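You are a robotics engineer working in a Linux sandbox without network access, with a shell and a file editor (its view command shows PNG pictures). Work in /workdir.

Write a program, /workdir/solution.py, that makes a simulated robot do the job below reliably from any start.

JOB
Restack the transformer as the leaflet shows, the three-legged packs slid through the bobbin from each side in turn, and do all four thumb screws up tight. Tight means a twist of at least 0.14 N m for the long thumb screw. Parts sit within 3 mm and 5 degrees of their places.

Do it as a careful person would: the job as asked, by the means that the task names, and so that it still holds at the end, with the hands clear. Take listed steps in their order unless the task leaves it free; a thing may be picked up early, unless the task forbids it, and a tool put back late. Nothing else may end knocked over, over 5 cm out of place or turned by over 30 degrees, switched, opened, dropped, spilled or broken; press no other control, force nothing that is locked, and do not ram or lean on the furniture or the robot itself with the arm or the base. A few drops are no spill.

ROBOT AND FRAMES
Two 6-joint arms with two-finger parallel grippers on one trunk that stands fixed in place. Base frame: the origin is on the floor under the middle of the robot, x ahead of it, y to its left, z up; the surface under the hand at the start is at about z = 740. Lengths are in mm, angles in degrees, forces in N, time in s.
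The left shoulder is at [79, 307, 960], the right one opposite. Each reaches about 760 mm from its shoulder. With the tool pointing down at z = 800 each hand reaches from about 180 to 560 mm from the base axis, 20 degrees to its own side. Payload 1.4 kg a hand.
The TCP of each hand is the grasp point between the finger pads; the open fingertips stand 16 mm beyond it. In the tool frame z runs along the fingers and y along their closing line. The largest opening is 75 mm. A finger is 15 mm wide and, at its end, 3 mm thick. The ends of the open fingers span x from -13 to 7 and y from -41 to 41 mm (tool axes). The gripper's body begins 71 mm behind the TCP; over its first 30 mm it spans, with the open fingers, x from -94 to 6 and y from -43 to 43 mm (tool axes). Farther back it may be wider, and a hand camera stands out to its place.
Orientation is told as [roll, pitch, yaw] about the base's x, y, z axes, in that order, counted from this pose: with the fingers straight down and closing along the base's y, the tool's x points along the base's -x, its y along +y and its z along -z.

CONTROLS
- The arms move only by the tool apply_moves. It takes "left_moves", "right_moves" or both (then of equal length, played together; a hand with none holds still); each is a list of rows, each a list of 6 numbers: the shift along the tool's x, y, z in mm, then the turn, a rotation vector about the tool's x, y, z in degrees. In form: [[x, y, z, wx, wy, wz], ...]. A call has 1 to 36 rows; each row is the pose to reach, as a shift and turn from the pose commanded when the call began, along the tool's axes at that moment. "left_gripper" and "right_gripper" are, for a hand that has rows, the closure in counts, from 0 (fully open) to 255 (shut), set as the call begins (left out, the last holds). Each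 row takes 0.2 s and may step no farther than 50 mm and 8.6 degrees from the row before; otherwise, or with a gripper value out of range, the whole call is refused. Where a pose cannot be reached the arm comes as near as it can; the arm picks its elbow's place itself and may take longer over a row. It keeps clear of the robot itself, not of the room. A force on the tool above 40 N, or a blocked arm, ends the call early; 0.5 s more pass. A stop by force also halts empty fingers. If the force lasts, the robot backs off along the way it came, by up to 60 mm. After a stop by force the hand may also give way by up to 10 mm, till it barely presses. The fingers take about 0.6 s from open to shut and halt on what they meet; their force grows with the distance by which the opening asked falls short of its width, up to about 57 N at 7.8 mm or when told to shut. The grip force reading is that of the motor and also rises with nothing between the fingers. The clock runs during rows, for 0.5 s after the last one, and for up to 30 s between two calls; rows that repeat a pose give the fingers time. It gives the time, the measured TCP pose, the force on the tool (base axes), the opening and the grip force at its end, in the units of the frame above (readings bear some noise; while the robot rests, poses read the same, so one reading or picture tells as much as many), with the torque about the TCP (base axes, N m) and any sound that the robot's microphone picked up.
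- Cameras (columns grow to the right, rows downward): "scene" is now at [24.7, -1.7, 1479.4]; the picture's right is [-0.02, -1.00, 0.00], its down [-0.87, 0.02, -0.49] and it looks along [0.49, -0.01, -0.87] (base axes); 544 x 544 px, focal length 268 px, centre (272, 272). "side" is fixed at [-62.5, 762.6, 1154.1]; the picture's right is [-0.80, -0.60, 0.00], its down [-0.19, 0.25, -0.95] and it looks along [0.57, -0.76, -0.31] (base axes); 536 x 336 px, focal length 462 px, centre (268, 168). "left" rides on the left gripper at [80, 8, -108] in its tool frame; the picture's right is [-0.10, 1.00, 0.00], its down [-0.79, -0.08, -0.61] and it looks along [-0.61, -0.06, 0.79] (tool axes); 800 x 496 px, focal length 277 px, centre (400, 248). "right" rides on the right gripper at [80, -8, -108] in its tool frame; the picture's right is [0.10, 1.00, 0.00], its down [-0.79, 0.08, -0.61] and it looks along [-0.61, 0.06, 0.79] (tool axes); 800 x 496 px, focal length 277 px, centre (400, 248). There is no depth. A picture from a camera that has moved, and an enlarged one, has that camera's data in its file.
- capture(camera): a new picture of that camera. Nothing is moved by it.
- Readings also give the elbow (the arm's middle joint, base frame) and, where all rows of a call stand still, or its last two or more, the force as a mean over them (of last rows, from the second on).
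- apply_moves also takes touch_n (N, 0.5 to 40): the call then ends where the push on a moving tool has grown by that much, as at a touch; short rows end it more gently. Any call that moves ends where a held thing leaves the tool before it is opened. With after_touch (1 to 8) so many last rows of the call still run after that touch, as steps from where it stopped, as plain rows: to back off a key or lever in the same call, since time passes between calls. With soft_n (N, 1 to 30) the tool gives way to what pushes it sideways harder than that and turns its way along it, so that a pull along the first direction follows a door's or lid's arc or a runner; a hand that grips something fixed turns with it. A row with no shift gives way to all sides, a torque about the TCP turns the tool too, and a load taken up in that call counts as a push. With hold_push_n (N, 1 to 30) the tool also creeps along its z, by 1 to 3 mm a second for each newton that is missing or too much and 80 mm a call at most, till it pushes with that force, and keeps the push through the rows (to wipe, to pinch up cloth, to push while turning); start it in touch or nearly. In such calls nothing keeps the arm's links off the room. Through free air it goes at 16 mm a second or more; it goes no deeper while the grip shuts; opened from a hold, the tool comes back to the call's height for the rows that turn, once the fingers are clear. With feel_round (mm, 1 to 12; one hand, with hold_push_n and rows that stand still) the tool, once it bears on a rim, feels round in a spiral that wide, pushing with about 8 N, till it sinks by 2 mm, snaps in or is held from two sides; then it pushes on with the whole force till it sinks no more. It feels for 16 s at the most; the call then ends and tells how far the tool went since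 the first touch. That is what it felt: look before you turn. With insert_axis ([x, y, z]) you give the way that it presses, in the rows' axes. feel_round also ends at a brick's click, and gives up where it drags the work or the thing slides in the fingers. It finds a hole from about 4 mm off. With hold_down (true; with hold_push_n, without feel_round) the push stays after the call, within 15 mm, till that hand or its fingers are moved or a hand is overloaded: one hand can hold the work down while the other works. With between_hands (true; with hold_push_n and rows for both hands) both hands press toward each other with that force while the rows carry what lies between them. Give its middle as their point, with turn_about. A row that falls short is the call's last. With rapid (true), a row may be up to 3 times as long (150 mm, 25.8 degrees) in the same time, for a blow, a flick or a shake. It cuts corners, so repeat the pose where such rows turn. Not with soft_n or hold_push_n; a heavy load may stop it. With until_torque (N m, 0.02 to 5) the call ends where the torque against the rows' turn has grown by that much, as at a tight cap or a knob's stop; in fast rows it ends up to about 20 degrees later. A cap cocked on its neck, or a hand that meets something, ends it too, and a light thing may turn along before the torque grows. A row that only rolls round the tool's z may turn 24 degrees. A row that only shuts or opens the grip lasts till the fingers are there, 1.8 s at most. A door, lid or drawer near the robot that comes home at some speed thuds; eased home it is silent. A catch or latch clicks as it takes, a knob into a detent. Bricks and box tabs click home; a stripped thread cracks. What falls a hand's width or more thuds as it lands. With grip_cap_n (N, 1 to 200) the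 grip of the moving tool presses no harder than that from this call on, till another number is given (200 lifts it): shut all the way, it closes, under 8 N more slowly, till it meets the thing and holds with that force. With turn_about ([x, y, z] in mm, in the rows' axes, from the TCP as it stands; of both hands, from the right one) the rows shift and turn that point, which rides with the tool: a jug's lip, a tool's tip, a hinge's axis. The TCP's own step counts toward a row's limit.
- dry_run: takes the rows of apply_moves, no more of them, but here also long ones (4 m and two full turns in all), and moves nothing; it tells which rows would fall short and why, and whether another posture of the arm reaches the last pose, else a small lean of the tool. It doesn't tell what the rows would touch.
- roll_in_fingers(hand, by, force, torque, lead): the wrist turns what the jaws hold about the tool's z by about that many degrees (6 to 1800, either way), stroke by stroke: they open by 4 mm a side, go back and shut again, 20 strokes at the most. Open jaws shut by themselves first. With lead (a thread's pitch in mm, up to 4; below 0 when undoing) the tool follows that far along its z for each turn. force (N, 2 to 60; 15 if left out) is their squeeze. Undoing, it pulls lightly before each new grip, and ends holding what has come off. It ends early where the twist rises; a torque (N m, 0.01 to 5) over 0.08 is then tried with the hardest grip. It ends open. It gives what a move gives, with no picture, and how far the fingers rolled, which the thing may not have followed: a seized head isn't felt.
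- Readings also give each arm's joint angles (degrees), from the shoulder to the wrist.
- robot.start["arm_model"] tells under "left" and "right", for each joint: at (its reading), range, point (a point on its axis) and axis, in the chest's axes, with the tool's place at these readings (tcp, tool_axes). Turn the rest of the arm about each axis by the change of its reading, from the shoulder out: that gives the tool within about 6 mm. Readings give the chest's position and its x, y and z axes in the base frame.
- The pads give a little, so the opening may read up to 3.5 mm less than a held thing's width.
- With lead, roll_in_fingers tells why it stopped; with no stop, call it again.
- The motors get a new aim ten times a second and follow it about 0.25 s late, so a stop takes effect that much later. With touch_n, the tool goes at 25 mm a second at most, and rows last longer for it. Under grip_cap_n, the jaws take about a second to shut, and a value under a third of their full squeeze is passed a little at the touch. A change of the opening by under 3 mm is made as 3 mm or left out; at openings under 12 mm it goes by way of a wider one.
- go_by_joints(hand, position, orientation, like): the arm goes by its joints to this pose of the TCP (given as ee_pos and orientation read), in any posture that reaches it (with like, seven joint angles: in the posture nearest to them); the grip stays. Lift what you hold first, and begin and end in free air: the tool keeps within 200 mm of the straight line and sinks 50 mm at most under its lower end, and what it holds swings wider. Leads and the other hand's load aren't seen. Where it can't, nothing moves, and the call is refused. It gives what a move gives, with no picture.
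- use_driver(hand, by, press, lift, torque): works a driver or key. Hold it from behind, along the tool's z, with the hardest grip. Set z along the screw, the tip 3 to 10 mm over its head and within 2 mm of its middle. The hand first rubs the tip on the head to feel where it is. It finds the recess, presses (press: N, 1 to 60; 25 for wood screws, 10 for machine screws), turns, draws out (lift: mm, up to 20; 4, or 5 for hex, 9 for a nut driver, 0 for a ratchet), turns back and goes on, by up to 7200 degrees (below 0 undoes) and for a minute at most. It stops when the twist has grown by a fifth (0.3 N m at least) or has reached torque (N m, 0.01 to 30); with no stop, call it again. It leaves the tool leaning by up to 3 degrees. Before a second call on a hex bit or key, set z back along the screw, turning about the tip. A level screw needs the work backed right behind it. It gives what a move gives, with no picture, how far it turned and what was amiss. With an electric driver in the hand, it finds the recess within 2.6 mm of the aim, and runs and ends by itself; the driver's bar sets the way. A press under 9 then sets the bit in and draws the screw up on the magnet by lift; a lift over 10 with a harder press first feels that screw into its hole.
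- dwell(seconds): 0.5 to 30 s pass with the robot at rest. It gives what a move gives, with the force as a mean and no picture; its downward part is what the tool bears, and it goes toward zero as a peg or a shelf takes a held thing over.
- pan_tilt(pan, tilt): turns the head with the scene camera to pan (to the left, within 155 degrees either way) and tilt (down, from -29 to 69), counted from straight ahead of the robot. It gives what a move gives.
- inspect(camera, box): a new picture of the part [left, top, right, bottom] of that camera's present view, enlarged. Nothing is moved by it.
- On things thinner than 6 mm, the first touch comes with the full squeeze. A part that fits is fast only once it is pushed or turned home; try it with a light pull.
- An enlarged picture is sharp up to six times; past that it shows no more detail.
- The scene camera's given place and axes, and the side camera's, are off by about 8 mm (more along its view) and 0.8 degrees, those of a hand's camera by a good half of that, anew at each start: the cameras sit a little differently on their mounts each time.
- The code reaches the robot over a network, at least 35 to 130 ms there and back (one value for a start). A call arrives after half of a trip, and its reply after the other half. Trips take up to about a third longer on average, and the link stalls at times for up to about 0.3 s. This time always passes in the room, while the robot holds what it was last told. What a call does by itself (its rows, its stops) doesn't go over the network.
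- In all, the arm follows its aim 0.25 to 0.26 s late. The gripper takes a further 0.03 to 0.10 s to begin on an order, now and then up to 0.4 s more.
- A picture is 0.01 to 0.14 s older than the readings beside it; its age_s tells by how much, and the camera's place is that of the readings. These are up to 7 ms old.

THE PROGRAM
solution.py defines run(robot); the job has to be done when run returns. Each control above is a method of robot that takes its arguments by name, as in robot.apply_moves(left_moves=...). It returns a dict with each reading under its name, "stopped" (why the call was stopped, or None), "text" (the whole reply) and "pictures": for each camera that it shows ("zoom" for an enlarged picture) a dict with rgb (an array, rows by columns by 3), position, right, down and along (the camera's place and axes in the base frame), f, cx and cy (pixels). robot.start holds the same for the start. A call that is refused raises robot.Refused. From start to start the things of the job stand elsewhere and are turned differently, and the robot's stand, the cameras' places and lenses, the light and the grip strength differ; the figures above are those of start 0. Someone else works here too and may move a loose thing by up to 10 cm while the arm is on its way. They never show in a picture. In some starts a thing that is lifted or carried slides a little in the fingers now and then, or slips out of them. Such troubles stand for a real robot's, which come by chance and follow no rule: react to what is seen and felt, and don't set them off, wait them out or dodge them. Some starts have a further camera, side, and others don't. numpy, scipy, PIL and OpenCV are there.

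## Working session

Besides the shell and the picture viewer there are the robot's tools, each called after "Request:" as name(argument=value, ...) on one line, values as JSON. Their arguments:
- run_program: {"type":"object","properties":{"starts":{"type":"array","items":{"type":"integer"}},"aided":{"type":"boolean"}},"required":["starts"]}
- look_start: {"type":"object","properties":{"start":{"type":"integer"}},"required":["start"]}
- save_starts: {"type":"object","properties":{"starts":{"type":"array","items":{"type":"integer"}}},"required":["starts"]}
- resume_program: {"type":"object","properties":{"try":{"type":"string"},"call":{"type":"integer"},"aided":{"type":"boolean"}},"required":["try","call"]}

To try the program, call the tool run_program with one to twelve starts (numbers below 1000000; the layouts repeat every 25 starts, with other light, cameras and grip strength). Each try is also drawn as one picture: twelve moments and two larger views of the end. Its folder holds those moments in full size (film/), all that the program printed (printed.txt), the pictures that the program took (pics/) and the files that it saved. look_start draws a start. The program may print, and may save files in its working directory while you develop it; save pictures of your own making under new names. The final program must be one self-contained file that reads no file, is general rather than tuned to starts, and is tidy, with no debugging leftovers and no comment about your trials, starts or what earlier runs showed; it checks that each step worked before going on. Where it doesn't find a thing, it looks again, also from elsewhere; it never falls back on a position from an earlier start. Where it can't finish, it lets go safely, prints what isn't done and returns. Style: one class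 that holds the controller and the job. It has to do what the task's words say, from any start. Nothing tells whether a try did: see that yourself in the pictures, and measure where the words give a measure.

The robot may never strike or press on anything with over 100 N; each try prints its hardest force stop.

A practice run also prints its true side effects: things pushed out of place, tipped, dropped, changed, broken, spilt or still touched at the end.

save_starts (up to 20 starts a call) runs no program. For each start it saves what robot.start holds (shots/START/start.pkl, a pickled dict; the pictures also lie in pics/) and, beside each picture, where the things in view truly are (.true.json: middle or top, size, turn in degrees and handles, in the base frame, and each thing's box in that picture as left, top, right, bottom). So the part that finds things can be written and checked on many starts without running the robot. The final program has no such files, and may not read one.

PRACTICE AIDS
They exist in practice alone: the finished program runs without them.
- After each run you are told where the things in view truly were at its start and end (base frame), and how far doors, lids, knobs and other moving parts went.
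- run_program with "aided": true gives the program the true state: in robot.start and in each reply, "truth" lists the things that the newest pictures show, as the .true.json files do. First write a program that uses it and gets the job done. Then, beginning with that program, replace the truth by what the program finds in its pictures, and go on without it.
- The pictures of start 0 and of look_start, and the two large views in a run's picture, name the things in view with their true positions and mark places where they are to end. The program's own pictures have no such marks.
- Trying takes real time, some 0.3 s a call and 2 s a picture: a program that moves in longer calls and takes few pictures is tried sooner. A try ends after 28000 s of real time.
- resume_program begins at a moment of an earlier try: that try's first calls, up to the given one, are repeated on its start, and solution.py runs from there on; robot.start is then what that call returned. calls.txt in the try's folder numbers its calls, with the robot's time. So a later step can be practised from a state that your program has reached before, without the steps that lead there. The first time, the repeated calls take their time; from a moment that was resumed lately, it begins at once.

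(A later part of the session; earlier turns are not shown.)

View /workdir/tmp/a.png

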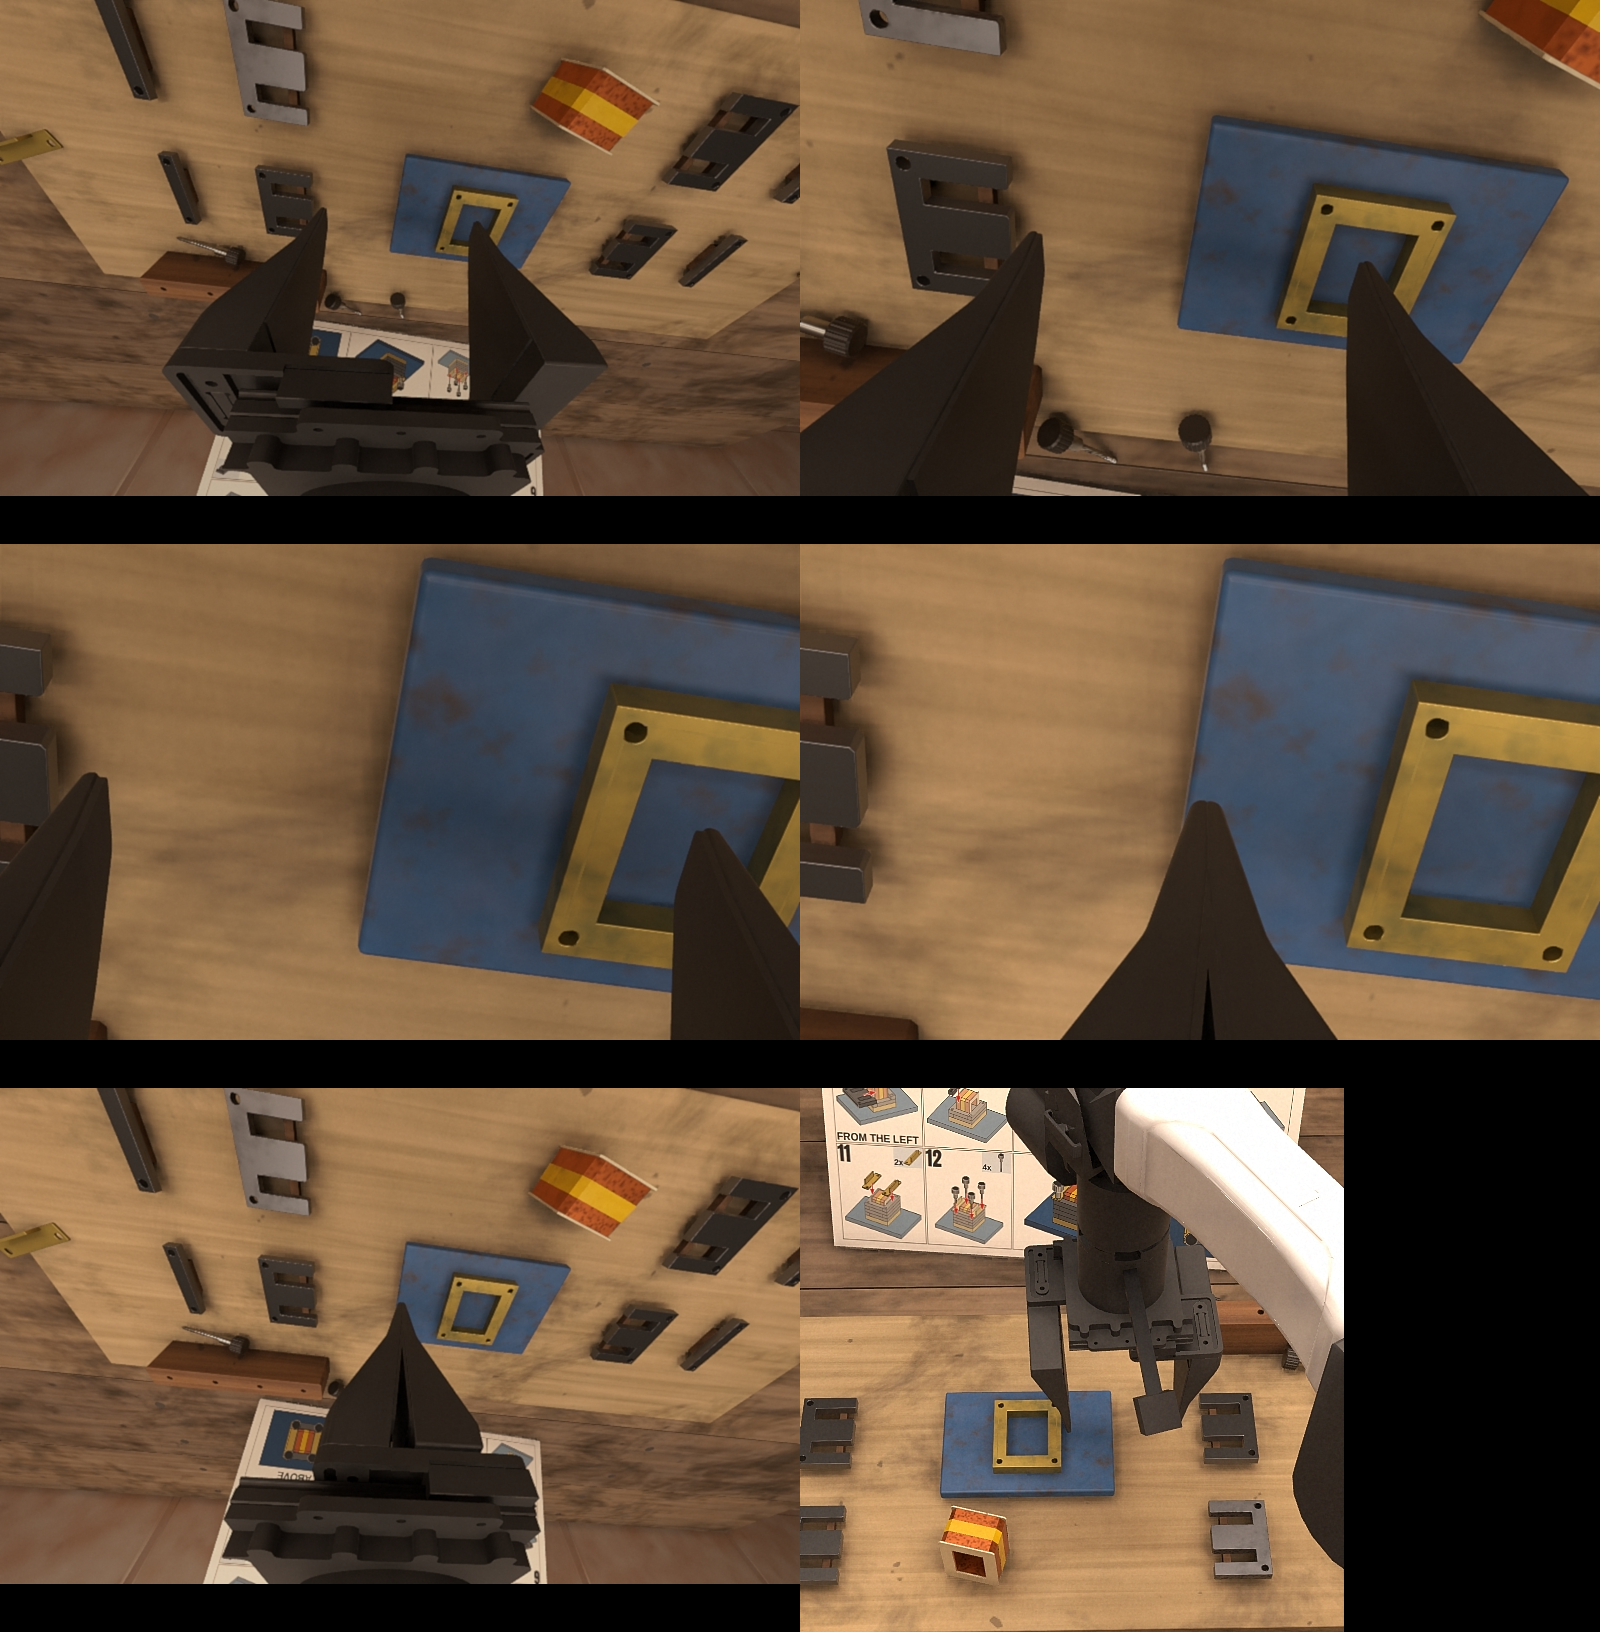

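```bash
cd /workdir; python3 - <<'E'
import pickle,numpy as np
from scipy.spatial.transform import Rotation as Rot
np.set_printoptions(precision=2,suppress=True,linewidth=200)
for s in (0,1,4,5,7):
  d=pickle.load(open(f'shots/{s}/start.pkl','rb'))
  for h in ('left','right'):
    m=d['arm_model'][h]; P=np.array(m['point'])[[0,1,3,4,5,6]];A=np.array(m['axis'])[[0,1,3,4,5,6]];q=np.array(m['at'])[[0,1,3,4,5,6]]
    A/=np.linalg.norm(A,axis=1)[:,None]
    tcp=np.array(m['tcp']);R=np.array(m['tool_axes']).T
    # bring to reference q=(0,0,90,90,90,0)
    ref=np.array([0,0,90,90,90,0.])
    for i in range(6):
        r=Rot.from_rotvec(np.radians(ref[i]-q[i])*A[i]).as_matrix()
        for j in range(i+1,6):
            P[j]=P[i]+r@(P[j]-P[i]);A[j]=r@A[j]
        tcp=P[i]+r@(tcp-P[i]);R=r@R
    print(s,h,P.ravel(),tcp,'\n   ',A.ravel(),R.ravel())
E
```

```text
0 left [ 60.   300.   -40.9   80.04 300.     0.    80.   300.03 264.02 325.05 299.95 323.97 364.53 300.07 249.95 325.   300.   214.66] [281.03 299.97  83.74] 
    [ 0.  0. -1. -0.  1.  0. -0.  1. -0. -0.  1. -0.  1.  0. -0.  0.  0.  1.] [-1. -0. -0. -0.  1. -0. -0. -0. -1.]
0 right [  60.   -300.    -40.9    80.03 -300.      0.     80.05 -299.98  263.99  325.03 -300.02  323.99  364.51 -299.99  249.98  324.99 -300.04  214.68] [ 280.92 -299.95   83.67] 
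    [ 0.  0.  1. -0.  1.  0. -0.  1. -0. -0.  1. -0. -1. -0.  0. -0. -0. -1.] [-1. -0. -0. -0.  1. -0.  0. -0. -1.]
1 left [ 60.   300.   -40.9   79.96 299.99  -0.    80.02 299.93 263.99 324.99 300.03 324.05 364.48 300.04 250.05 325.03 300.01 214.75] [281.   300.09  83.76] 
    [ 0.  0. -1. -0.  1.  0. -0.  1. -0. -0.  1. -0.  1.  0.  0.  0. -0.  1.] [-1. -0. -0. -0.  1.  0.  0. -0. -1.]
1 right [  60.   -300.    -40.9    80.02 -299.95    0.     80.03 -299.98  263.97  324.96 -299.94  323.99  364.54 -299.95  249.95  324.98 -299.99  214.69] [ 281.03 -300.02   83.67] 
    [ 0.  0.  1. -0.  1.  0. -0.  1.  0. -0.  1.  0. -1. -0.  0. -0.  0. -1.] [-1. -0. -0. -0.  1.  0.  0. -0. -1.]
4 left [ 60.   300.   -40.9   79.95 299.96   0.    80.03 299.95 263.99 324.98 299.96 324.01 364.52 300.01 250.   325.02 300.03 214.7 ] [280.99 300.02  83.7 ] 
    [ 0.  0. -1. -0.  1.  0. -0.  1.  0. -0.  1.  0.  1.  0.  0. -0.  0.  1.] [-1. -0.  0. -0.  1. -0. -0. -0. -1.]
4 right [  60.   -300.    -40.9    79.96 -300.      0.     80.03 -299.96  263.99  324.96 -299.96  324.01  364.46 -299.98  249.94  324.96 -300.04  214.71] [ 280.94 -300.06   83.65] 
    [ 0.  0.  1.  0.  1.  0.  0.  1. -0.  0.  1.  0. -1.  0.  0. -0.  0. -1.] [-1.  0. -0.  0.  1.  0.  0. -0. -1.]
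5 left [ 60.   300.   -40.9   80.01 299.93   0.    79.97 300.   263.95 325.02 299.92 324.05 364.51 299.94 250.02 325.02 299.96 214.75] [281.02 300.    83.75] 
    [ 0.  0. -1.  0.  1.  0.  0.  1. -0.  0.  1. -0.  1. -0.  0. -0. -0.  1.] [-1.  0.  0.  0.  1.  0. -0.  0. -1.]
5 right [  60.   -300.    -40.9    80.02 -300.03    0.     80.01 -299.95  264.04  324.96 -299.98  324.04  364.52 -300.03  249.98  325.02 -300.03  214.73] [ 280.94 -300.06   83.66] 
    [ 0.  0.  1.  0.  1.  0.  0.  1.  0.  0.  1.  0. -1. -0. -0.  0. -0. -1.] [-1. -0.  0. -0.  1. -0.  0. -0. -1.]
7 left [ 60.   300.   -40.9   79.97 299.98   0.    79.99 300.01 264.03 325.   299.93 324.04 364.53 300.   250.03 325.04 299.96 214.74] [281.03 299.92  83.67] 
    [ 0.  0. -1.  0.  1.  0.  0.  1.  0.  0.  1. -0.  1. -0. -0.  0.  0.  1.] [-1.  0. -0.  0.  1. -0.  0. -0. -1.]
7 right [  60.   -300.    -40.9    79.97 -299.96    0.     79.98 -299.94  264.01  325.01 -299.95  323.99  364.49 -299.96  249.96  325.02 -300.03  214.69] [ 280.98 -300.02   83.67] 
    [ 0.  0.  1. -0.  1.  0. -0.  1.  0. -0.  1.  0. -1. -0.  0. -0.  0. -1.] [-1. -0. -0. -0.  1.  0.  0.  0. -1.]
```

```bash
cd /workdir; mkdir -p src exp; cat > src/kin.py <<'E'
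import numpy as np
import cv2
from scipy.spatial.transform import Rotation as Rot

DOWN = np.diag([-1.0, 1.0, -1.0])
SIDE = {"left": 1.0, "right": -1.0}
LIMITS = np.array([[-140, 140], [-88, 118], [14, 175], [-88, 88], [2, 178], [-118, 118]], float)


def turn(axis, degrees):
    """Rotation matrix about "x", "y", "z" or a vector."""
    v = np.eye(3)["xyz".index(axis)] if isinstance(axis, str) else unit(axis)
    return cv2.Rodrigues(v * np.radians(degrees))[0]


def unit(v):
    v = np.asarray(v, float)
    return v / np.linalg.norm(v)


def pose(R=None, p=(0, 0, 0)):
    T = np.eye(4)
    if R is not None:
        T[:3, :3] = R
    T[:3, 3] = p
    return T


def inv(T):
    return pose(T[:3, :3].T, -T[:3, :3].T @ T[:3, 3])


def rotvec(R):
    return Rot.from_matrix(R[:3, :3]).as_rotvec(degrees=True)


def from_rotvec(w):
    return cv2.Rodrigues(np.radians(np.asarray(w, float)))[0]


def forward(hand, q):
    """Tool pose for joint angles (both arms counted as the right one is)."""
    R = turn("z", q[0])
    p = np.array([60.0, 300.0 * SIDE[hand], 960.0]) + R @ [20, 0, 0]
    p = p + R @ turn("y", q[1]) @ [0, 0, 264]
    p = p + R @ turn("y", q[1] + q[2] - 90) @ [245, 0, 60]
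    R = R @ turn("y", q[1] + q[2] + q[3] - 180)
    p = p + R @ [0, 0, -74]
    R = R @ turn("x", 90 - q[4]) @ turn("z", -q[5]) @ DOWN
    return pose(R, p + R @ [44, 0, 166.3])


def inverse(hand, T):
    """Joint angles for a tool pose; beyond reach the elbow angle falls under its limit."""
    R = T[:3, :3]
    w = T[:3, 3] - R @ [44, 0, 166.3] - [60, 300 * SIDE[hand], 960]
    q0 = np.degrees(np.arctan2(w[1], w[0]))
    M = turn("z", -q0) @ R @ DOWN
    side = np.arcsin(np.clip(M[1, 2], -1, 1))
    pitch = np.arctan2(M[0, 2], M[2, 2])
    roll = np.arctan2(-M[1, 0], M[1, 1])
    r, z = np.hypot(w[0], w[1]) + 74 * np.sin(pitch) - 20, w[2] + 74 * np.cos(pitch)
    fore = np.hypot(245, 60)
    c = (r * r + z * z - 264 ** 2 - fore ** 2) / (2 * 264 * fore)
    bend = np.arccos(np.clip(c, -1, 1))
    q1 = np.degrees(np.arctan2(r, z) - np.arctan2(fore * np.sin(bend), 264 + fore * np.cos(bend)))
    q2 = np.degrees(bend + np.arctan2(60, 245)) - 100 * max(c - 1, 0)
    return np.array([q0, q1, q2, np.degrees(pitch) + 180 - q1 - q2, 90 + np.degrees(side), np.degrees(roll)])


def read_pose(reply, hand):
    R = Rot.from_euler("xyz", reply[hand + "_orientation"], degrees=True).as_matrix() @ DOWN
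    return pose(R, reply[hand + "_ee_pos"])
E
python3 - <<'E'
import pickle,sys; sys.path.insert(0,'src')
from kin import *
np.set_printoptions(precision=2,suppress=True,linewidth=200)
for s in (0,1,4):
  d=pickle.load(open(f'shots/{s}/start.pkl','rb'))
  for h in ('left','right'):
    T=read_pose(d,h);q=inverse(h,T);print(q,d[h+'_joint angles'],np.abs(forward(h,q)-T).max())
E
cat > exp/fric.py <<'E'

import time, pickle
def run(robot):
    np.set_printoptions(precision=2,suppress=True,linewidth=200)
    t0=time.time()
    C={}
    log=[]
    def eul(T): return list(Rot.from_matrix(T[:3,:3]@DOWN).as_euler('xyz',degrees=True))
    for h,s in SIDE.items():
        T=pose(turn('z',-90*s*0.9)@turn('y',-15)@DOWN,[430,s*150,880])
        print(inverse(h,T))
        r=robot.go_by_joints(hand=h,position=list(T[:3,3]),orientation=eul(T))
        print(r['clock'],time.time()-t0,inverse(h,read_pose(r,h))-inverse(h,T),r[h+'_joint angles'])
        C[h]=T
    Q0={h:inverse(h,C[h]) for h in C}
    def go(dqs,tag):
        kw={}
        for h in C:
            rows=[]
            for dq in dqs:
                T=forward(h,Q0[h]+dq); D=inv(C[h])@T
                rows.append([float(v) for v in list(D[:3,3])+list(rotvec(D))])
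            kw[h+'_moves']=rows; C[h]=T
        r=robot.apply_moves(**kw)
        e={h:inverse(h,read_pose(r,h))-Q0[h] for h in C}
        print(tag,np.array(dqs[-1]),'|',e['left'],'|',e['right'],r['right_wrist_force'],r['right_torque'],r['stopped'])
        log.append((tag,dqs,e,{k:v for k,v in r.items() if k not in('pictures','text')}))
    z=np.zeros(6)
    for i in range(4): go([z],'still')
    one=np.ones(6)
    for sg in (1,-1,1):
        for k in range(1,9):
            base={1:0,-1:1.6}[sg]
            go([one*(base+sg*0.2*k)],'all')
    for k in range(3):
        go([one*2,one*1,z],'from+'); go([z],'still')
        go([-one*2,-one*1,z],'from-'); go([z],'still')
    for k in range(4):
        go([one*a*(-1)**i for i,a in enumerate(np.linspace(1.2,0,13))],'dither'); go([z],'still')
        go([-one*a*(-1)**i for i,a in enumerate(np.linspace(1.2,0,13))],'dither-')
    for j in range(6):
        e=np.eye(6)[j]
        for v in (0.3,0.6,0.9,0.6,0.3,0,-0.3,-0.6,0): go([e*v],'j%d'%j)
    print(r['clock'],time.time()-t0)
    pickle.dump(log,open('log.pkl','wb'))
E
cat src/kin.py exp/fric.py > solution.py
```

```text
[ 21.07   5.71 101.25  73.4   89.54  20.57] [-21.1, 5.7, 0.0, 101.2, 73.5, 90.4, -20.5] 5.684341886080802e-14
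[ 6.59 12.72 92.31 74.72 89.52  6.09] [6.6, 12.7, 0.0, 92.3, 74.7, 89.6, 6.1] 2.2737367544323206e-13
[-50.44  29.98  68.38  81.17  90.53 -50.04] [50.5, 30.0, 0.0, 68.3, 81.2, 89.5, 50.0] 1.1368683772161603e-13
[ -2.37  -9.43 115.19  73.85  89.58  -2.87] [-2.4, -9.4, 0.0, 115.2, 73.9, 89.5, -2.9] 1.1368683772161603e-13
[12.33  6.79 94.53 79.21 89.58 11.73] [-12.3, 6.8, 0.0, 94.4, 79.3, 90.4, -11.7] 5.684341886080802e-14
[ -9.23  -4.94 101.57  83.14  89.55  -9.93] [-9.2, -5.0, 0.0, 101.6, 83.1, 89.6, -9.9] 5.684341886080802e-14
```

Request:
run_program(starts=[0,2,3,4])

```text
start 0: the program ran to its end; ended at 106 s after 108 calls; force stops 0; side effects: none; picture: runs/004_start0/film.png
truly, at the start (base frame, mm): wound bobbin middle [403.0, 68.0, 779.0], turned -15.0 degrees; straight core pack middle [415.0, 285.0, 763.0], turned -90.0 degrees; three-legged core pack middle [415.0, -135.0, 763.0], turned -90.0 degrees; straight core pack middle [415.0, -225.0, 763.0], turned -90.0 degrees; three-legged core pack middle [415.0, 195.0, 763.0], turned 90.0 degrees; straight core pack middle [520.0, 285.0, 763.0], turned -90.0 degrees; three-legged core pack middle [520.0, -135.0, 763.0], turned -90.0 degrees; straight core pack middle [520.0, -225.0, 763.0], turned -90.0 degrees; three-legged core pack middle [520.0, 195.0, 763.0], turned 90.0 degrees; clamp bracket middle [506.0, -349.0, 759.0], turned -158.0 degrees; clamp bracket middle [526.0, 440.0, 754.0], turned 172.0 degrees; long thumb screw middle [669.0, -81.0, 753.0], turned 0.0 degrees; long thumb screw middle [645.0, -159.0, 758.0], turned -40.0 degrees; long thumb screw middle [659.0, -13.0, 754.0], turned -26.0 degrees; long thumb screw middle [588.0, -223.0, 758.0], turned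 -163.0 degrees; transformer parts board middle [500.0, 30.0, 766.0], turned -90.0 degrees
truly, at the end (base frame, mm): wound bobbin middle [403.0, 68.0, 779.0], turned -15.0 degrees; straight core pack middle [415.0, 285.0, 763.0], turned -90.0 degrees; three-legged core pack middle [415.0, -135.0, 763.0], turned -90.0 degrees; straight core pack middle [415.0, -225.0, 763.0], turned -90.0 degrees; three-legged core pack middle [415.0, 195.0, 763.0], turned 90.0 degrees; straight core pack middle [520.0, 285.0, 763.0], turned -90.0 degrees; three-legged core pack middle [520.0, -135.0, 763.0], turned -90.0 degrees; straight core pack middle [520.0, -225.0, 763.0], turned -90.0 degrees; three-legged core pack middle [520.0, 195.0, 763.0], turned 90.0 degrees; clamp bracket middle [506.0, -349.0, 759.0], turned -158.0 degrees; clamp bracket middle [526.0, 440.0, 754.0], turned 172.0 degrees; long thumb screw middle [669.0, -81.0, 753.0], turned 0.0 degrees; long thumb screw middle [645.0, -159.0, 758.0], turned -40.0 degrees; long thumb screw middle [659.0, -13.0, 754.0], turned -26.0 degrees; long thumb screw middle [588.0, -223.0, 758.0], turned -163.0 degrees; transformer foot middle [510.0, 30.0, 763.0], turned -90.0 degrees
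0.17  0.34  0.29 -0.06] [1.5, 1.0, 0.8] [0.0, 0.04, 0.03] None
j4 [0.  0.  0.  0.  0.9 0. ] | [-0.1  -0.16  0.54 -0.11  0.28 -0.04] | [-0.05  0.16 -0.18  0.34  0.28 -0.12] [-0.5, 0.5, 0.4] [0.01, -0.01, 0.0] None
j4 [0.  0.  0.  0.  0.6 0. ] | [-0.13 -0.32  0.75 -0.23  0.59 -0.08] | [ 0.08  0.06 -0.08  0.24  0.34 -0.07] [0.9, -0.2, 0.1] [0.02, 0.05, 0.01] None
j4 [0.  0.  0.  0.  0.3 0. ] | [-0.13 -0.18  0.56 -0.06  0.55 -0.05] | [ 0.01  0.13 -0.2   0.23  0.26 -0.03] [-1.5, -0.8, -0.6] [0.0, -0.05, 0.0] None
j4 [0. 0. 0. 0. 0. 0.] | [-0.15 -0.1   0.18 -0.02  0.27 -0.03] | [ 0.11  0.2  -0.34  0.3   0.26 -0.03] [-1.8, -0.8, -0.4] [0.01, -0.02, 0.0] None
j4 [-0.  -0.  -0.  -0.  -0.3 -0. ] | [-0.   -0.09  0.18 -0.03  0.27  0.01] | [ 0.05  0.15 -0.33  0.3   0.16 -0.07] [1.3, 0.4, 0.2] [-0.02, 0.0, -0.05] None
j4 [-0.  -0.  -0.  -0.  -0.6 -0. ] | [-0.06 -0.18  0.46 -0.17 -0.05 -0.13] | [ 0.13  0.13 -0.19  0.39  0.15 -0.04] [1.3, 1.1, -0.3] [-0.04, 0.03, 0.02] None
j4 [0. 0. 0. 0. 0. 0.] | [-0.2  -0.08  0.01 -0.05 -0.19 -0.03] | [-0.03  0.1  -0.15  0.39  0.14 -0.11] [0.3, 0.4, -0.2] [-0.02, -0.01, 0.01] None
j5 [0.  0.  0.  0.  0.  0.3] | [-0.16 -0.22  0.34 -0.11 -0.23 -0.06] | [ 0.13  0.07 -0.25  0.28  0.17  0.01] [-1.1, -0.8, -1.2] [0.0, -0.01, 0.01] None
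j5 [0.  0.  0.  0.  0.  0.6] | [-0.08 -0.07  0.05  0.01 -0.12  0.11] | [ 0.11  0.05 -0.22  0.26  0.18  0.08] [-0.5, 0.7, 0.5] [-0.01, -0.01, -0.02] None
j5 [0.  0.  0.  0.  0.  0.9] | [-0.13 -0.13  0.13 -0.08 -0.17  0.15] | [ 0.07  0.02 -0.18  0.22  0.19  0.54] [1.8, 0.3, 0.1] [0.01, 0.02, 0.04] None
j5 [0.  0.  0.  0.  0.  0.6] | [-0.13 -0.13  0.13 -0.08 -0.17  0.15] | [ 0.12  0.12 -0.32  0.35  0.15  0.57] [-0.9, -0.4, 0.4] [-0.02, 0.01, 0.02] None
j5 [0.  0.  0.  0.  0.  0.3] | [-0.14 -0.13  0.11 -0.09 -0.18  0.03] | [ 0.12  0.14 -0.35  0.36  0.15  0.57] [-1.1, -0.9, -0.2] [0.0, 0.0, -0.01] None
j5 [0. 0. 0. 0. 0. 0.] | [-0.19 -0.16  0.28 -0.08 -0.21  0.11] | [ 0.05  0.15 -0.47  0.27  0.15  0.44] [-0.9, -1.1, 0.0] [0.03, 0.01, -0.03] None
j5 [-0.  -0.  -0.  -0.  -0.  -0.3] | [-0.19 -0.16  0.31 -0.13 -0.22  0.01] | [ 0.03  0.15 -0.44  0.25  0.14  0.43] [-0.4, 0.5, 0.1] [-0.01, 0.02, -0.01] None
j5 [-0.  -0.  -0.  -0.  -0.  -0.6] | [-0.19 -0.16  0.31 -0.13 -0.22  0.01] | [ 0.01  0.17 -0.47  0.29  0.12 -0.09] [-0.2, 0.6, 0.4] [0.0, 0.02, 0.01] None
j5 [0. 0. 0. 0. 0. 0.] | [-0.16 -0.15  0.31 -0.14 -0.22  0.04] | [ 0.17  0.12 -0.25  0.25  0.17 -0.05] [1.4, 0.2, 0.5] [0.04, 0.0, 0.01] None
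2.5 175.19137573242188

start 2: the program ran to its end; ended at 110 s after 108 calls; force stops 0; side effects: none; picture: runs/004_start2/film.png
truly, at the start (base frame, mm): wound bobbin middle [420.0, 115.0, 779.0], turned -86.0 degrees; straight core pack middle [415.0, 285.0, 763.0], turned -90.0 degrees; three-legged core pack middle [415.0, -135.0, 763.0], turned -90.0 degrees; straight core pack middle [415.0, -225.0, 763.0], turned -90.0 degrees; three-legged core pack middle [415.0, 195.0, 763.0], turned 90.0 degrees; straight core pack middle [520.0, 285.0, 763.0], turned -90.0 degrees; three-legged core pack middle [520.0, -135.0, 763.0], turned -90.0 degrees; straight core pack middle [520.0, -225.0, 763.0], turned -90.0 degrees; three-legged core pack middle [520.0, 195.0, 763.0], turned 90.0 degrees; clamp bracket middle [527.0, -379.0, 747.0], turned 81.0 degrees; clamp bracket middle [438.0, 346.0, 759.0], turned -38.0 degrees; long thumb screw middle [578.0, -260.0, 758.0], turned -49.0 degrees; long thumb screw middle [476.0, -268.0, 758.0], turned -52.0 degrees; long thumb screw middle [345.0, -276.0, 754.0], turned 156.0 degrees; long thumb screw middle [529.0, -251.0, 758.0], turned 78.0 degrees; transformer parts board middle [500.0, 30.0, 766.0], turned -90.0 degrees
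truly, at the end (base frame, mm): wound bobbin middle [420.0, 115.0, 779.0], turned -86.0 degrees; straight core pack middle [415.0, 285.0, 763.0], turned -90.0 degrees; three-legged core pack middle [415.0, -135.0, 763.0], turned -90.0 degrees; straight core pack middle [415.0, -225.0, 763.0], turned -90.0 degrees; three-legged core pack middle [415.0, 195.0, 763.0], turned 90.0 degrees; straight core pack middle [520.0, 285.0, 763.0], turned -90.0 degrees; three-legged core pack middle [520.0, -135.0, 763.0], turned -90.0 degrees; straight core pack middle [520.0, -225.0, 763.0], turned -90.0 degrees; three-legged core pack middle [520.0, 195.0, 763.0], turned 90.0 degrees; clamp bracket middle [527.0, -379.0, 747.0], turned 81.0 degrees; clamp bracket middle [438.0, 346.0, 759.0], turned -38.0 degrees; long thumb screw middle [578.0, -260.0, 758.0], turned -49.0 degrees; long thumb screw middle [476.0, -268.0, 758.0], turned -52.0 degrees; long thumb screw middle [345.0, -276.0, 754.0], turned 156.0 degrees; long thumb screw middle [529.0, -251.0, 758.0], turned 78.0 degrees; transformer foot middle [510.0, 30.0, 763.0], turned -90.0 degrees
25  0.32  0.27  0.08] [1.3, 0.8, -0.5] [0.02, 0.04, -0.03] None
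j4 [0.  0.  0.  0.  0.9 0. ] | [-0.03 -0.16  0.42  0.01  0.4  -0.15] | [ 0.07  0.12 -0.28  0.33  0.49  0.03] [-0.2, -0.8, 0.3] [0.04, 0.02, -0.02] None
j4 [0.  0.  0.  0.  0.6 0. ] | [-0.08 -0.11  0.03  0.03  0.56 -0.18] | [ 0.05  0.12 -0.35  0.32  0.54  0.03] [-1.0, -0.6, -0.9] [-0.01, -0.04, -0.02] None
j4 [0.  0.  0.  0.  0.3 0. ] | [ 0.02 -0.07  0.01  0.06  0.47 -0.17] | [ 0.15  0.16 -0.37  0.38  0.48  0.01] [-0.8, -0.2, 0.2] [0.03, 0.04, 0.02] None
j4 [0. 0. 0. 0. 0. 0.] | [-0.04 -0.14  0.12 -0.06  0.43 -0.16] | [ 0.07  0.07 -0.21  0.4   0.43  0.01] [0.6, -0.3, 0.0] [-0.04, 0.0, -0.02] None
j4 [-0.  -0.  -0.  -0.  -0.3 -0. ] | [-0.06 -0.15  0.41 -0.11  0.21 -0.22] | [ 0.11  0.08 -0.18  0.43  0.39  0.04] [1.6, 0.0, -0.1] [0.0, 0.01, -0.02] None
j4 [-0.  -0.  -0.  -0.  -0.6 -0. ] | [-0.14 -0.17  0.47 -0.24 -0.2  -0.22] | [ 0.03  0.05 -0.09  0.32 -0.06  0.06] [-0.7, -0.3, -0.5] [0.0, 0.03, 0.04] None
j4 [0. 0. 0. 0. 0. 0.] | [-0.15 -0.14  0.05 -0.12 -0.13 -0.19] | [ 0.1  -0.05  0.22  0.17  0.03  0.02] [2.7, 1.2, 0.0] [0.01, -0.01, 0.0] None
j5 [0.  0.  0.  0.  0.  0.3] | [-0.14 -0.18  0.44 -0.2  -0.2  -0.22] | [0.17 0.01 0.14 0.19 0.03 0.09] [0.1, 0.7, -0.4] [0.01, 0.02, -0.03] None
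j5 [0.  0.  0.  0.  0.  0.6] | [-0.19 -0.17  0.44 -0.21 -0.2  -0.17] | [ 0.16  0.13 -0.3   0.27  0.05  0.13] [0.4, 0.1, -0.7] [0.03, 0.01, 0.02] None
j5 [0.  0.  0.  0.  0.  0.9] | [-0.17 -0.18  0.53 -0.19 -0.14  0.26] | [ 0.14  0.12 -0.3   0.31  0.04  0.4 ] [0.7, 0.8, 1.6] [0.0, 0.0, 0.0] None
j5 [0.  0.  0.  0.  0.  0.6] | [-0.18 -0.02 -0.16 -0.09 -0.17  0.24] | [ 0.11  0.05 -0.19  0.2  -0.04  0.48] [-0.1, 0.1, -0.1] [0.02, 0.0, 0.03] None
j5 [0.  0.  0.  0.  0.  0.3] | [-0.19 -0.04 -0.13 -0.1  -0.17  0.24] | [ 0.11  0.05 -0.17  0.18 -0.04  0.48] [0.7, -0.2, -0.2] [-0.01, 0.01, 0.04] None
j5 [0. 0. 0. 0. 0. 0.] | [-0.07 -0.03 -0.08 -0.07 -0.11  0.28] | [-0.07  0.03 -0.12  0.19 -0.06  0.3 ] [-2.5, -0.7, -0.6] [0.01, 0.0, -0.03] None
j5 [-0.  -0.  -0.  -0.  -0.  -0.3] | [-0.1  -0.04 -0.07 -0.08 -0.12  0.25] | [-0.07  0.04 -0.17  0.22 -0.06  0.29] [-2.5, -0.6, -0.3] [0.03, -0.03, -0.03] None
j5 [-0.  -0.  -0.  -0.  -0.  -0.6] | [-0.   -0.02 -0.04  0.   -0.15 -0.11] | [ 0.   -0.01 -0.05  0.21  0.02 -0.13] [0.6, 0.8, 1.3] [-0.02, -0.02, -0.03] None
j5 [0. 0. 0. 0. 0. 0.] | [-0.07 -0.09  0.18 -0.08 -0.11 -0.17] | [-0.02  0.08 -0.17  0.26  0.02 -0.15] [-1.9, -0.6, 0.3] [-0.01, -0.01, 0.03] None
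2.5 166.86198949813843

start 3: the program ran to its end; ended at 111 s after 108 calls; force stops 0; side effects: none; picture: runs/004_start3/film.png
truly, at the start (base frame, mm): wound bobbin middle [405.0, 49.0, 779.0], turned -14.0 degrees; straight core pack middle [415.0, 285.0, 763.0], turned -90.0 degrees; three-legged core pack middle [415.0, -135.0, 763.0], turned -90.0 degrees; straight core pack middle [415.0, -225.0, 763.0], turned -90.0 degrees; three-legged core pack middle [415.0, 195.0, 763.0], turned 90.0 degrees; straight core pack middle [520.0, 285.0, 763.0], turned -90.0 degrees; three-legged core pack middle [520.0, -135.0, 763.0], turned -90.0 degrees; straight core pack middle [520.0, -225.0, 763.0], turned -90.0 degrees; three-legged core pack middle [520.0, 195.0, 763.0], turned 90.0 degrees; clamp bracket middle [498.0, -334.0, 759.0], turned 125.0 degrees; clamp bracket middle [416.0, 383.0, 759.0], turned 18.0 degrees; long thumb screw middle [655.0, -265.0, 754.0], turned -18.0 degrees; long thumb screw middle [556.0, -264.0, 758.0], turned 15.0 degrees; long thumb screw middle [626.0, 86.0, 758.0], turned 27.0 degrees; long thumb screw middle [510.0, -192.0, 758.0], turned -112.0 degrees; transformer parts board middle [500.0, 30.0, 766.0], turned -90.0 degrees
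truly, at the end (base frame, mm): wound bobbin middle [405.0, 49.0, 779.0], turned -14.0 degrees; straight core pack middle [415.0, 285.0, 763.0], turned -90.0 degrees; three-legged core pack middle [415.0, -135.0, 763.0], turned -90.0 degrees; straight core pack middle [415.0, -225.0, 763.0], turned -90.0 degrees; three-legged core pack middle [415.0, 195.0, 763.0], turned 90.0 degrees; straight core pack middle [520.0, 285.0, 763.0], turned -90.0 degrees; three-legged core pack middle [520.0, -135.0, 763.0], turned -90.0 degrees; straight core pack middle [520.0, -225.0, 763.0], turned -90.0 degrees; three-legged core pack middle [520.0, 195.0, 763.0], turned 90.0 degrees; clamp bracket middle [498.0, -334.0, 759.0], turned 125.0 degrees; clamp bracket middle [416.0, 383.0, 759.0], turned 18.0 degrees; long thumb screw middle [655.0, -265.0, 754.0], turned -18.0 degrees; long thumb screw middle [556.0, -264.0, 758.0], turned 15.0 degrees; long thumb screw middle [626.0, 86.0, 758.0], turned 27.0 degrees; long thumb screw middle [510.0, -192.0, 758.0], turned -112.0 degrees; transformer foot middle [510.0, 30.0, 763.0], turned -90.0 degrees
5  0.03] [0.0, 0.3, -0.8] [0.0, -0.01, 0.01] None
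j4 [0.  0.  0.  0.  0.9 0. ] | [-0.06 -0.27  0.77 -0.13  0.23 -0.17] | [ 0.09  0.12 -0.4  -0.02  0.42 -0.04] [-1.8, -0.6, -0.5] [0.03, 0.0, -0.01] None
j4 [0.  0.  0.  0.  0.6 0. ] | [-0.   -0.26  0.79 -0.18  0.45 -0.21] | [-0.02  0.05 -0.    0.06  0.53 -0.04] [2.2, 0.0, -0.1] [-0.02, -0.01, -0.01] None
j4 [0.  0.  0.  0.  0.3 0. ] | [-0.12 -0.23  0.75 -0.22  0.31 -0.24] | [ 0.1   0.07 -0.04  0.07  0.53 -0.02] [0.3, 1.2, -0.6] [0.01, -0.01, -0.01] None
j4 [0. 0. 0. 0. 0. 0.] | [-0.1  -0.28  0.36 -0.2   0.28 -0.22] | [ 0.02  0.06 -0.05  0.08  0.53 -0.  ] [0.2, 0.6, 0.4] [-0.06, -0.01, -0.04] None
j4 [-0.  -0.  -0.  -0.  -0.3 -0. ] | [-0.11 -0.11 -0.03 -0.13  0.19 -0.17] | [ 0.12 -0.01  0.08  0.02  0.53 -0.  ] [1.7, -0.1, 0.1] [-0.03, -0.01, -0.01] None
j4 [-0.  -0.  -0.  -0.  -0.6 -0. ] | [-0.22 -0.18  0.21 -0.12 -0.29 -0.14] | [ 0.05 -0.03  0.28  0.03  0.07 -0.02] [2.7, 1.2, -0.1] [-0.04, -0.05, 0.03] None
j4 [0. 0. 0. 0. 0. 0.] | [-0.22 -0.18  0.33 -0.11 -0.34 -0.2 ] | [ 0.05  0.1  -0.36  0.1   0.1  -0.01] [-1.6, -0.2, -0.6] [0.0, 0.01, 0.01] None
j5 [0.  0.  0.  0.  0.  0.3] | [-0.18 -0.17  0.33 -0.12 -0.33 -0.17] | [ 0.05  0.05 -0.31  0.09  0.1  -0.01] [0.3, 0.1, -0.6] [-0.02, 0.01, 0.01] None
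j5 [0.  0.  0.  0.  0.  0.6] | [-0.22 -0.15  0.31 -0.14 -0.34 -0.21] | [ 0.04  0.01 -0.36  0.08  0.16  0.1 ] [-2.5, -0.7, -0.2] [0.02, -0.02, 0.01] None
j5 [0.  0.  0.  0.  0.  0.9] | [-0.03 -0.15  0.26 -0.09 -0.22  0.37] | [ 0.04 -0.03 -0.27  0.03  0.17  0.49] [0.8, 0.5, 1.2] [-0.02, -0.07, 0.04] None
j5 [0.  0.  0.  0.  0.  0.6] | [-0.27 -0.16  0.27 -0.11 -0.35  0.42] | [ 0.14  0.07 -0.18  0.14  0.22  0.71] [-1.9, -1.1, -1.1] [0.0, -0.02, -0.02] None
j5 [0.  0.  0.  0.  0.  0.3] | [-0.21 -0.15  0.24 -0.09 -0.35  0.47] | [ 0.19  0.04 -0.2   0.06  0.18  0.69] [-0.5, -0.1, 0.0] [0.01, 0.02, -0.03] None
j5 [0. 0. 0. 0. 0. 0.] | [ 0.   -0.23  0.5  -0.11 -0.25  0.43] | [ 0.16  0.03 -0.24  0.11  0.17  0.65] [-0.8, 0.7, -0.4] [0.0, 0.01, -0.05] None
j5 [-0.  -0.  -0.  -0.  -0.  -0.3] | [-0.13 -0.2   0.54 -0.29 -0.32  0.27] | [ 0.12  0.05 -0.23  0.1   0.17  0.23] [-0.9, 0.4, 0.7] [-0.02, 0.03, -0.02] None
j5 [-0.  -0.  -0.  -0.  -0.  -0.6] | [-0.04 -0.17  0.49 -0.19 -0.27 -0.11] | [ 0.06  0.14 -0.4   0.23  0.13 -0.03] [-0.9, -1.0, 0.2] [0.0, 0.0, -0.05] None
j5 [0. 0. 0. 0. 0. 0.] | [-0.03 -0.17  0.37 -0.23 -0.25 -0.23] | [ 0.18 -0.01 -0.16  0.08  0.17 -0.09] [1.7, 1.0, 0.4] [0.03, 0.01, -0.04] None
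2.5 163.0273597240448

start 4: the program ran to its end; ended at 108 s after 108 calls; force stops 0; side effects: none; picture: runs/004_start4/film.png
truly, at the start (base frame, mm): wound bobbin middle [310.0, 20.0, 779.0], turned -50.0 degrees; straight core pack middle [315.0, 285.0, 763.0], turned -90.0 degrees; three-legged core pack middle [315.0, -135.0, 763.0], turned -90.0 degrees; straight core pack middle [315.0, -225.0, 763.0], turned -90.0 degrees; three-legged core pack middle [315.0, 196.0, 763.0], turned 90.0 degrees; straight core pack middle [420.0, 285.0, 763.0], turned -90.0 degrees; three-legged core pack middle [420.0, -135.0, 763.0], turned -90.0 degrees; straight core pack middle [420.0, -225.0, 763.0], turned -90.0 degrees; three-legged core pack middle [420.0, 196.0, 763.0], turned 90.0 degrees; clamp bracket middle [354.0, -379.0, 755.0], turned 156.0 degrees; clamp bracket middle [292.0, 403.0, 759.0], turned -78.0 degrees; long thumb screw middle [378.0, -262.0, 758.0], turned 7.0 degrees; long thumb screw middle [266.0, -286.0, 758.0], turned -179.0 degrees; long thumb screw middle [574.0, 40.0, 746.0], turned -11.0 degrees; long thumb screw middle [332.0, -257.0, 758.0], turned 119.0 degrees; transformer foot middle [410.0, 30.0, 763.0], turned -90.0 degrees
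truly, at the end (base frame, mm): wound bobbin middle [310.0, 20.0, 779.0], turned -50.0 degrees; straight core pack middle [315.0, 285.0, 763.0], turned -90.0 degrees; three-legged core pack middle [315.0, -135.0, 763.0], turned -90.0 degrees; straight core pack middle [315.0, -225.0, 763.0], turned -90.0 degrees; three-legged core pack middle [315.0, 196.0, 763.0], turned 90.0 degrees; straight core pack middle [420.0, 285.0, 763.0], turned -90.0 degrees; three-legged core pack middle [420.0, -135.0, 763.0], turned -90.0 degrees; straight core pack middle [420.0, -225.0, 763.0], turned -90.0 degrees; three-legged core pack middle [420.0, 196.0, 763.0], turned 90.0 degrees; clamp bracket middle [354.0, -379.0, 755.0], turned 156.0 degrees; clamp bracket middle [292.0, 403.0, 759.0], turned -78.0 degrees; long thumb screw middle [378.0, -262.0, 758.0], turned 7.0 degrees; long thumb screw middle [266.0, -286.0, 758.0], turned -179.0 degrees; long thumb screw middle [574.0, 40.0, 746.0], turned -11.0 degrees; long thumb screw middle [332.0, -257.0, 758.0], turned 119.0 degrees; transformer foot middle [410.0, 30.0, 763.0], turned -90.0 degrees
  0.04] [-1.1, 0.0, 0.1] [0.0, -0.02, -0.01] None
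j4 [0.  0.  0.  0.  0.9 0. ] | [-0.09 -0.12  0.08 -0.26  0.29 -0.06] | [-0.16  0.12 -0.28  0.14  0.13 -0.05] [0.9, 0.5, -0.3] [-0.01, 0.03, -0.01] None
j4 [0.  0.  0.  0.  0.6 0. ] | [-0.07 -0.12  0.05 -0.25  0.28 -0.14] | [-0.1   0.13 -0.29  0.13  0.14  0.01] [-1.3, -0.8, -0.4] [0.03, -0.02, 0.03] None
j4 [0.  0.  0.  0.  0.3 0. ] | [ 0.03 -0.07  0.03 -0.28  0.28 -0.14] | [ 0.1   0.21 -0.39  0.15  0.14  0.  ] [-2.0, -1.4, -0.5] [0.02, -0.01, 0.04] None
j4 [0. 0. 0. 0. 0. 0.] | [-0.17 -0.16  0.18 -0.26  0.09 -0.22] | [ 0.11  0.11 -0.17  0.09  0.1   0.1 ] [1.9, 0.7, -0.3] [-0.01, -0.02, 0.01] None
j4 [-0.  -0.  -0.  -0.  -0.3 -0. ] | [-0.1  -0.15  0.16 -0.23  0.1  -0.15] | [-0.01  0.15 -0.25  0.19 -0.05 -0.03] [0.7, 0.0, -0.3] [0.04, -0.02, 0.0] None
j4 [-0.  -0.  -0.  -0.  -0.6 -0. ] | [-0.23 -0.09  0.14 -0.2  -0.21 -0.16] | [ 0.08  0.08  0.02  0.12 -0.01  0.03] [2.5, 0.0, 0.4] [-0.04, -0.01, 0.01] None
j4 [0. 0. 0. 0. 0. 0.] | [-0.19 -0.03 -0.09 -0.2  -0.31 -0.15] | [-0.07  0.17 -0.35  0.17  0.    0.03] [-1.5, -0.2, 1.1] [-0.01, -0.02, -0.01] None
j5 [0.  0.  0.  0.  0.  0.3] | [-0.19 -0.05 -0.06 -0.21 -0.31 -0.16] | [-0.07  0.16 -0.36  0.19  0.    0.03] [-1.0, 0.2, 0.2] [0.0, -0.02, 0.03] None
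j5 [0.  0.  0.  0.  0.  0.6] | [-0.12 -0.13  0.59 -0.24 -0.22 -0.06] | [-0.06  0.14 -0.33  0.18  0.01  0.04] [0.5, 0.8, 1.1] [0.02, -0.03, -0.01] None
j5 [0.  0.  0.  0.  0.  0.9] | [-0.14 -0.12  0.48 -0.23 -0.27 -0.11] | [-0.02  0.05 -0.    0.08  0.04  0.05] [1.7, 0.8, 0.3] [0.0, 0.05, 0.0] None
j5 [0.  0.  0.  0.  0.  0.6] | [-0.15 -0.12  0.45 -0.21 -0.28 -0.12] | [-0.02  0.05 -0.    0.08  0.04  0.05] [1.1, 0.6, -0.6] [0.01, 0.02, 0.02] None
j5 [0.  0.  0.  0.  0.  0.3] | [-0.14 -0.12  0.47 -0.21 -0.27 -0.11] | [ 0.08  0.09 -0.04  0.08  0.04  0.05] [-0.8, 0.3, -0.3] [0.02, 0.02, -0.01] None
j5 [0. 0. 0. 0. 0. 0.] | [-0.04 -0.17  0.51 -0.27 -0.19 -0.12] | [ 0.05  0.17 -0.24  0.2   0.04  0.02] [-1.9, -1.5, -0.1] [-0.02, 0.0, -0.02] None
j5 [-0.  -0.  -0.  -0.  -0.  -0.3] | [-0.04 -0.18  0.5  -0.25 -0.19 -0.12] | [ 0.04  0.16 -0.25  0.22  0.04  0.01] [-0.5, -1.2, -0.6] [0.0, -0.01, -0.04] None
j5 [-0.  -0.  -0.  -0.  -0.  -0.6] | [-0.2  -0.13  0.43 -0.2  -0.29 -0.27] | [ 0.04  0.16 -0.25  0.22  0.04  0.01] [0.5, -0.6, -1.0] [-0.01, 0.0, -0.04] None
j5 [0. 0. 0. 0. 0. 0.] | [ 0.1  -0.07  0.2  -0.21 -0.17 -0.21] | [ 0.02  0.15 -0.23  0.22  0.04 -0.01] [-0.2, -0.3, -0.1] [-0.02, -0.01, -0.01] None
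2.4 178.7734091281891
```

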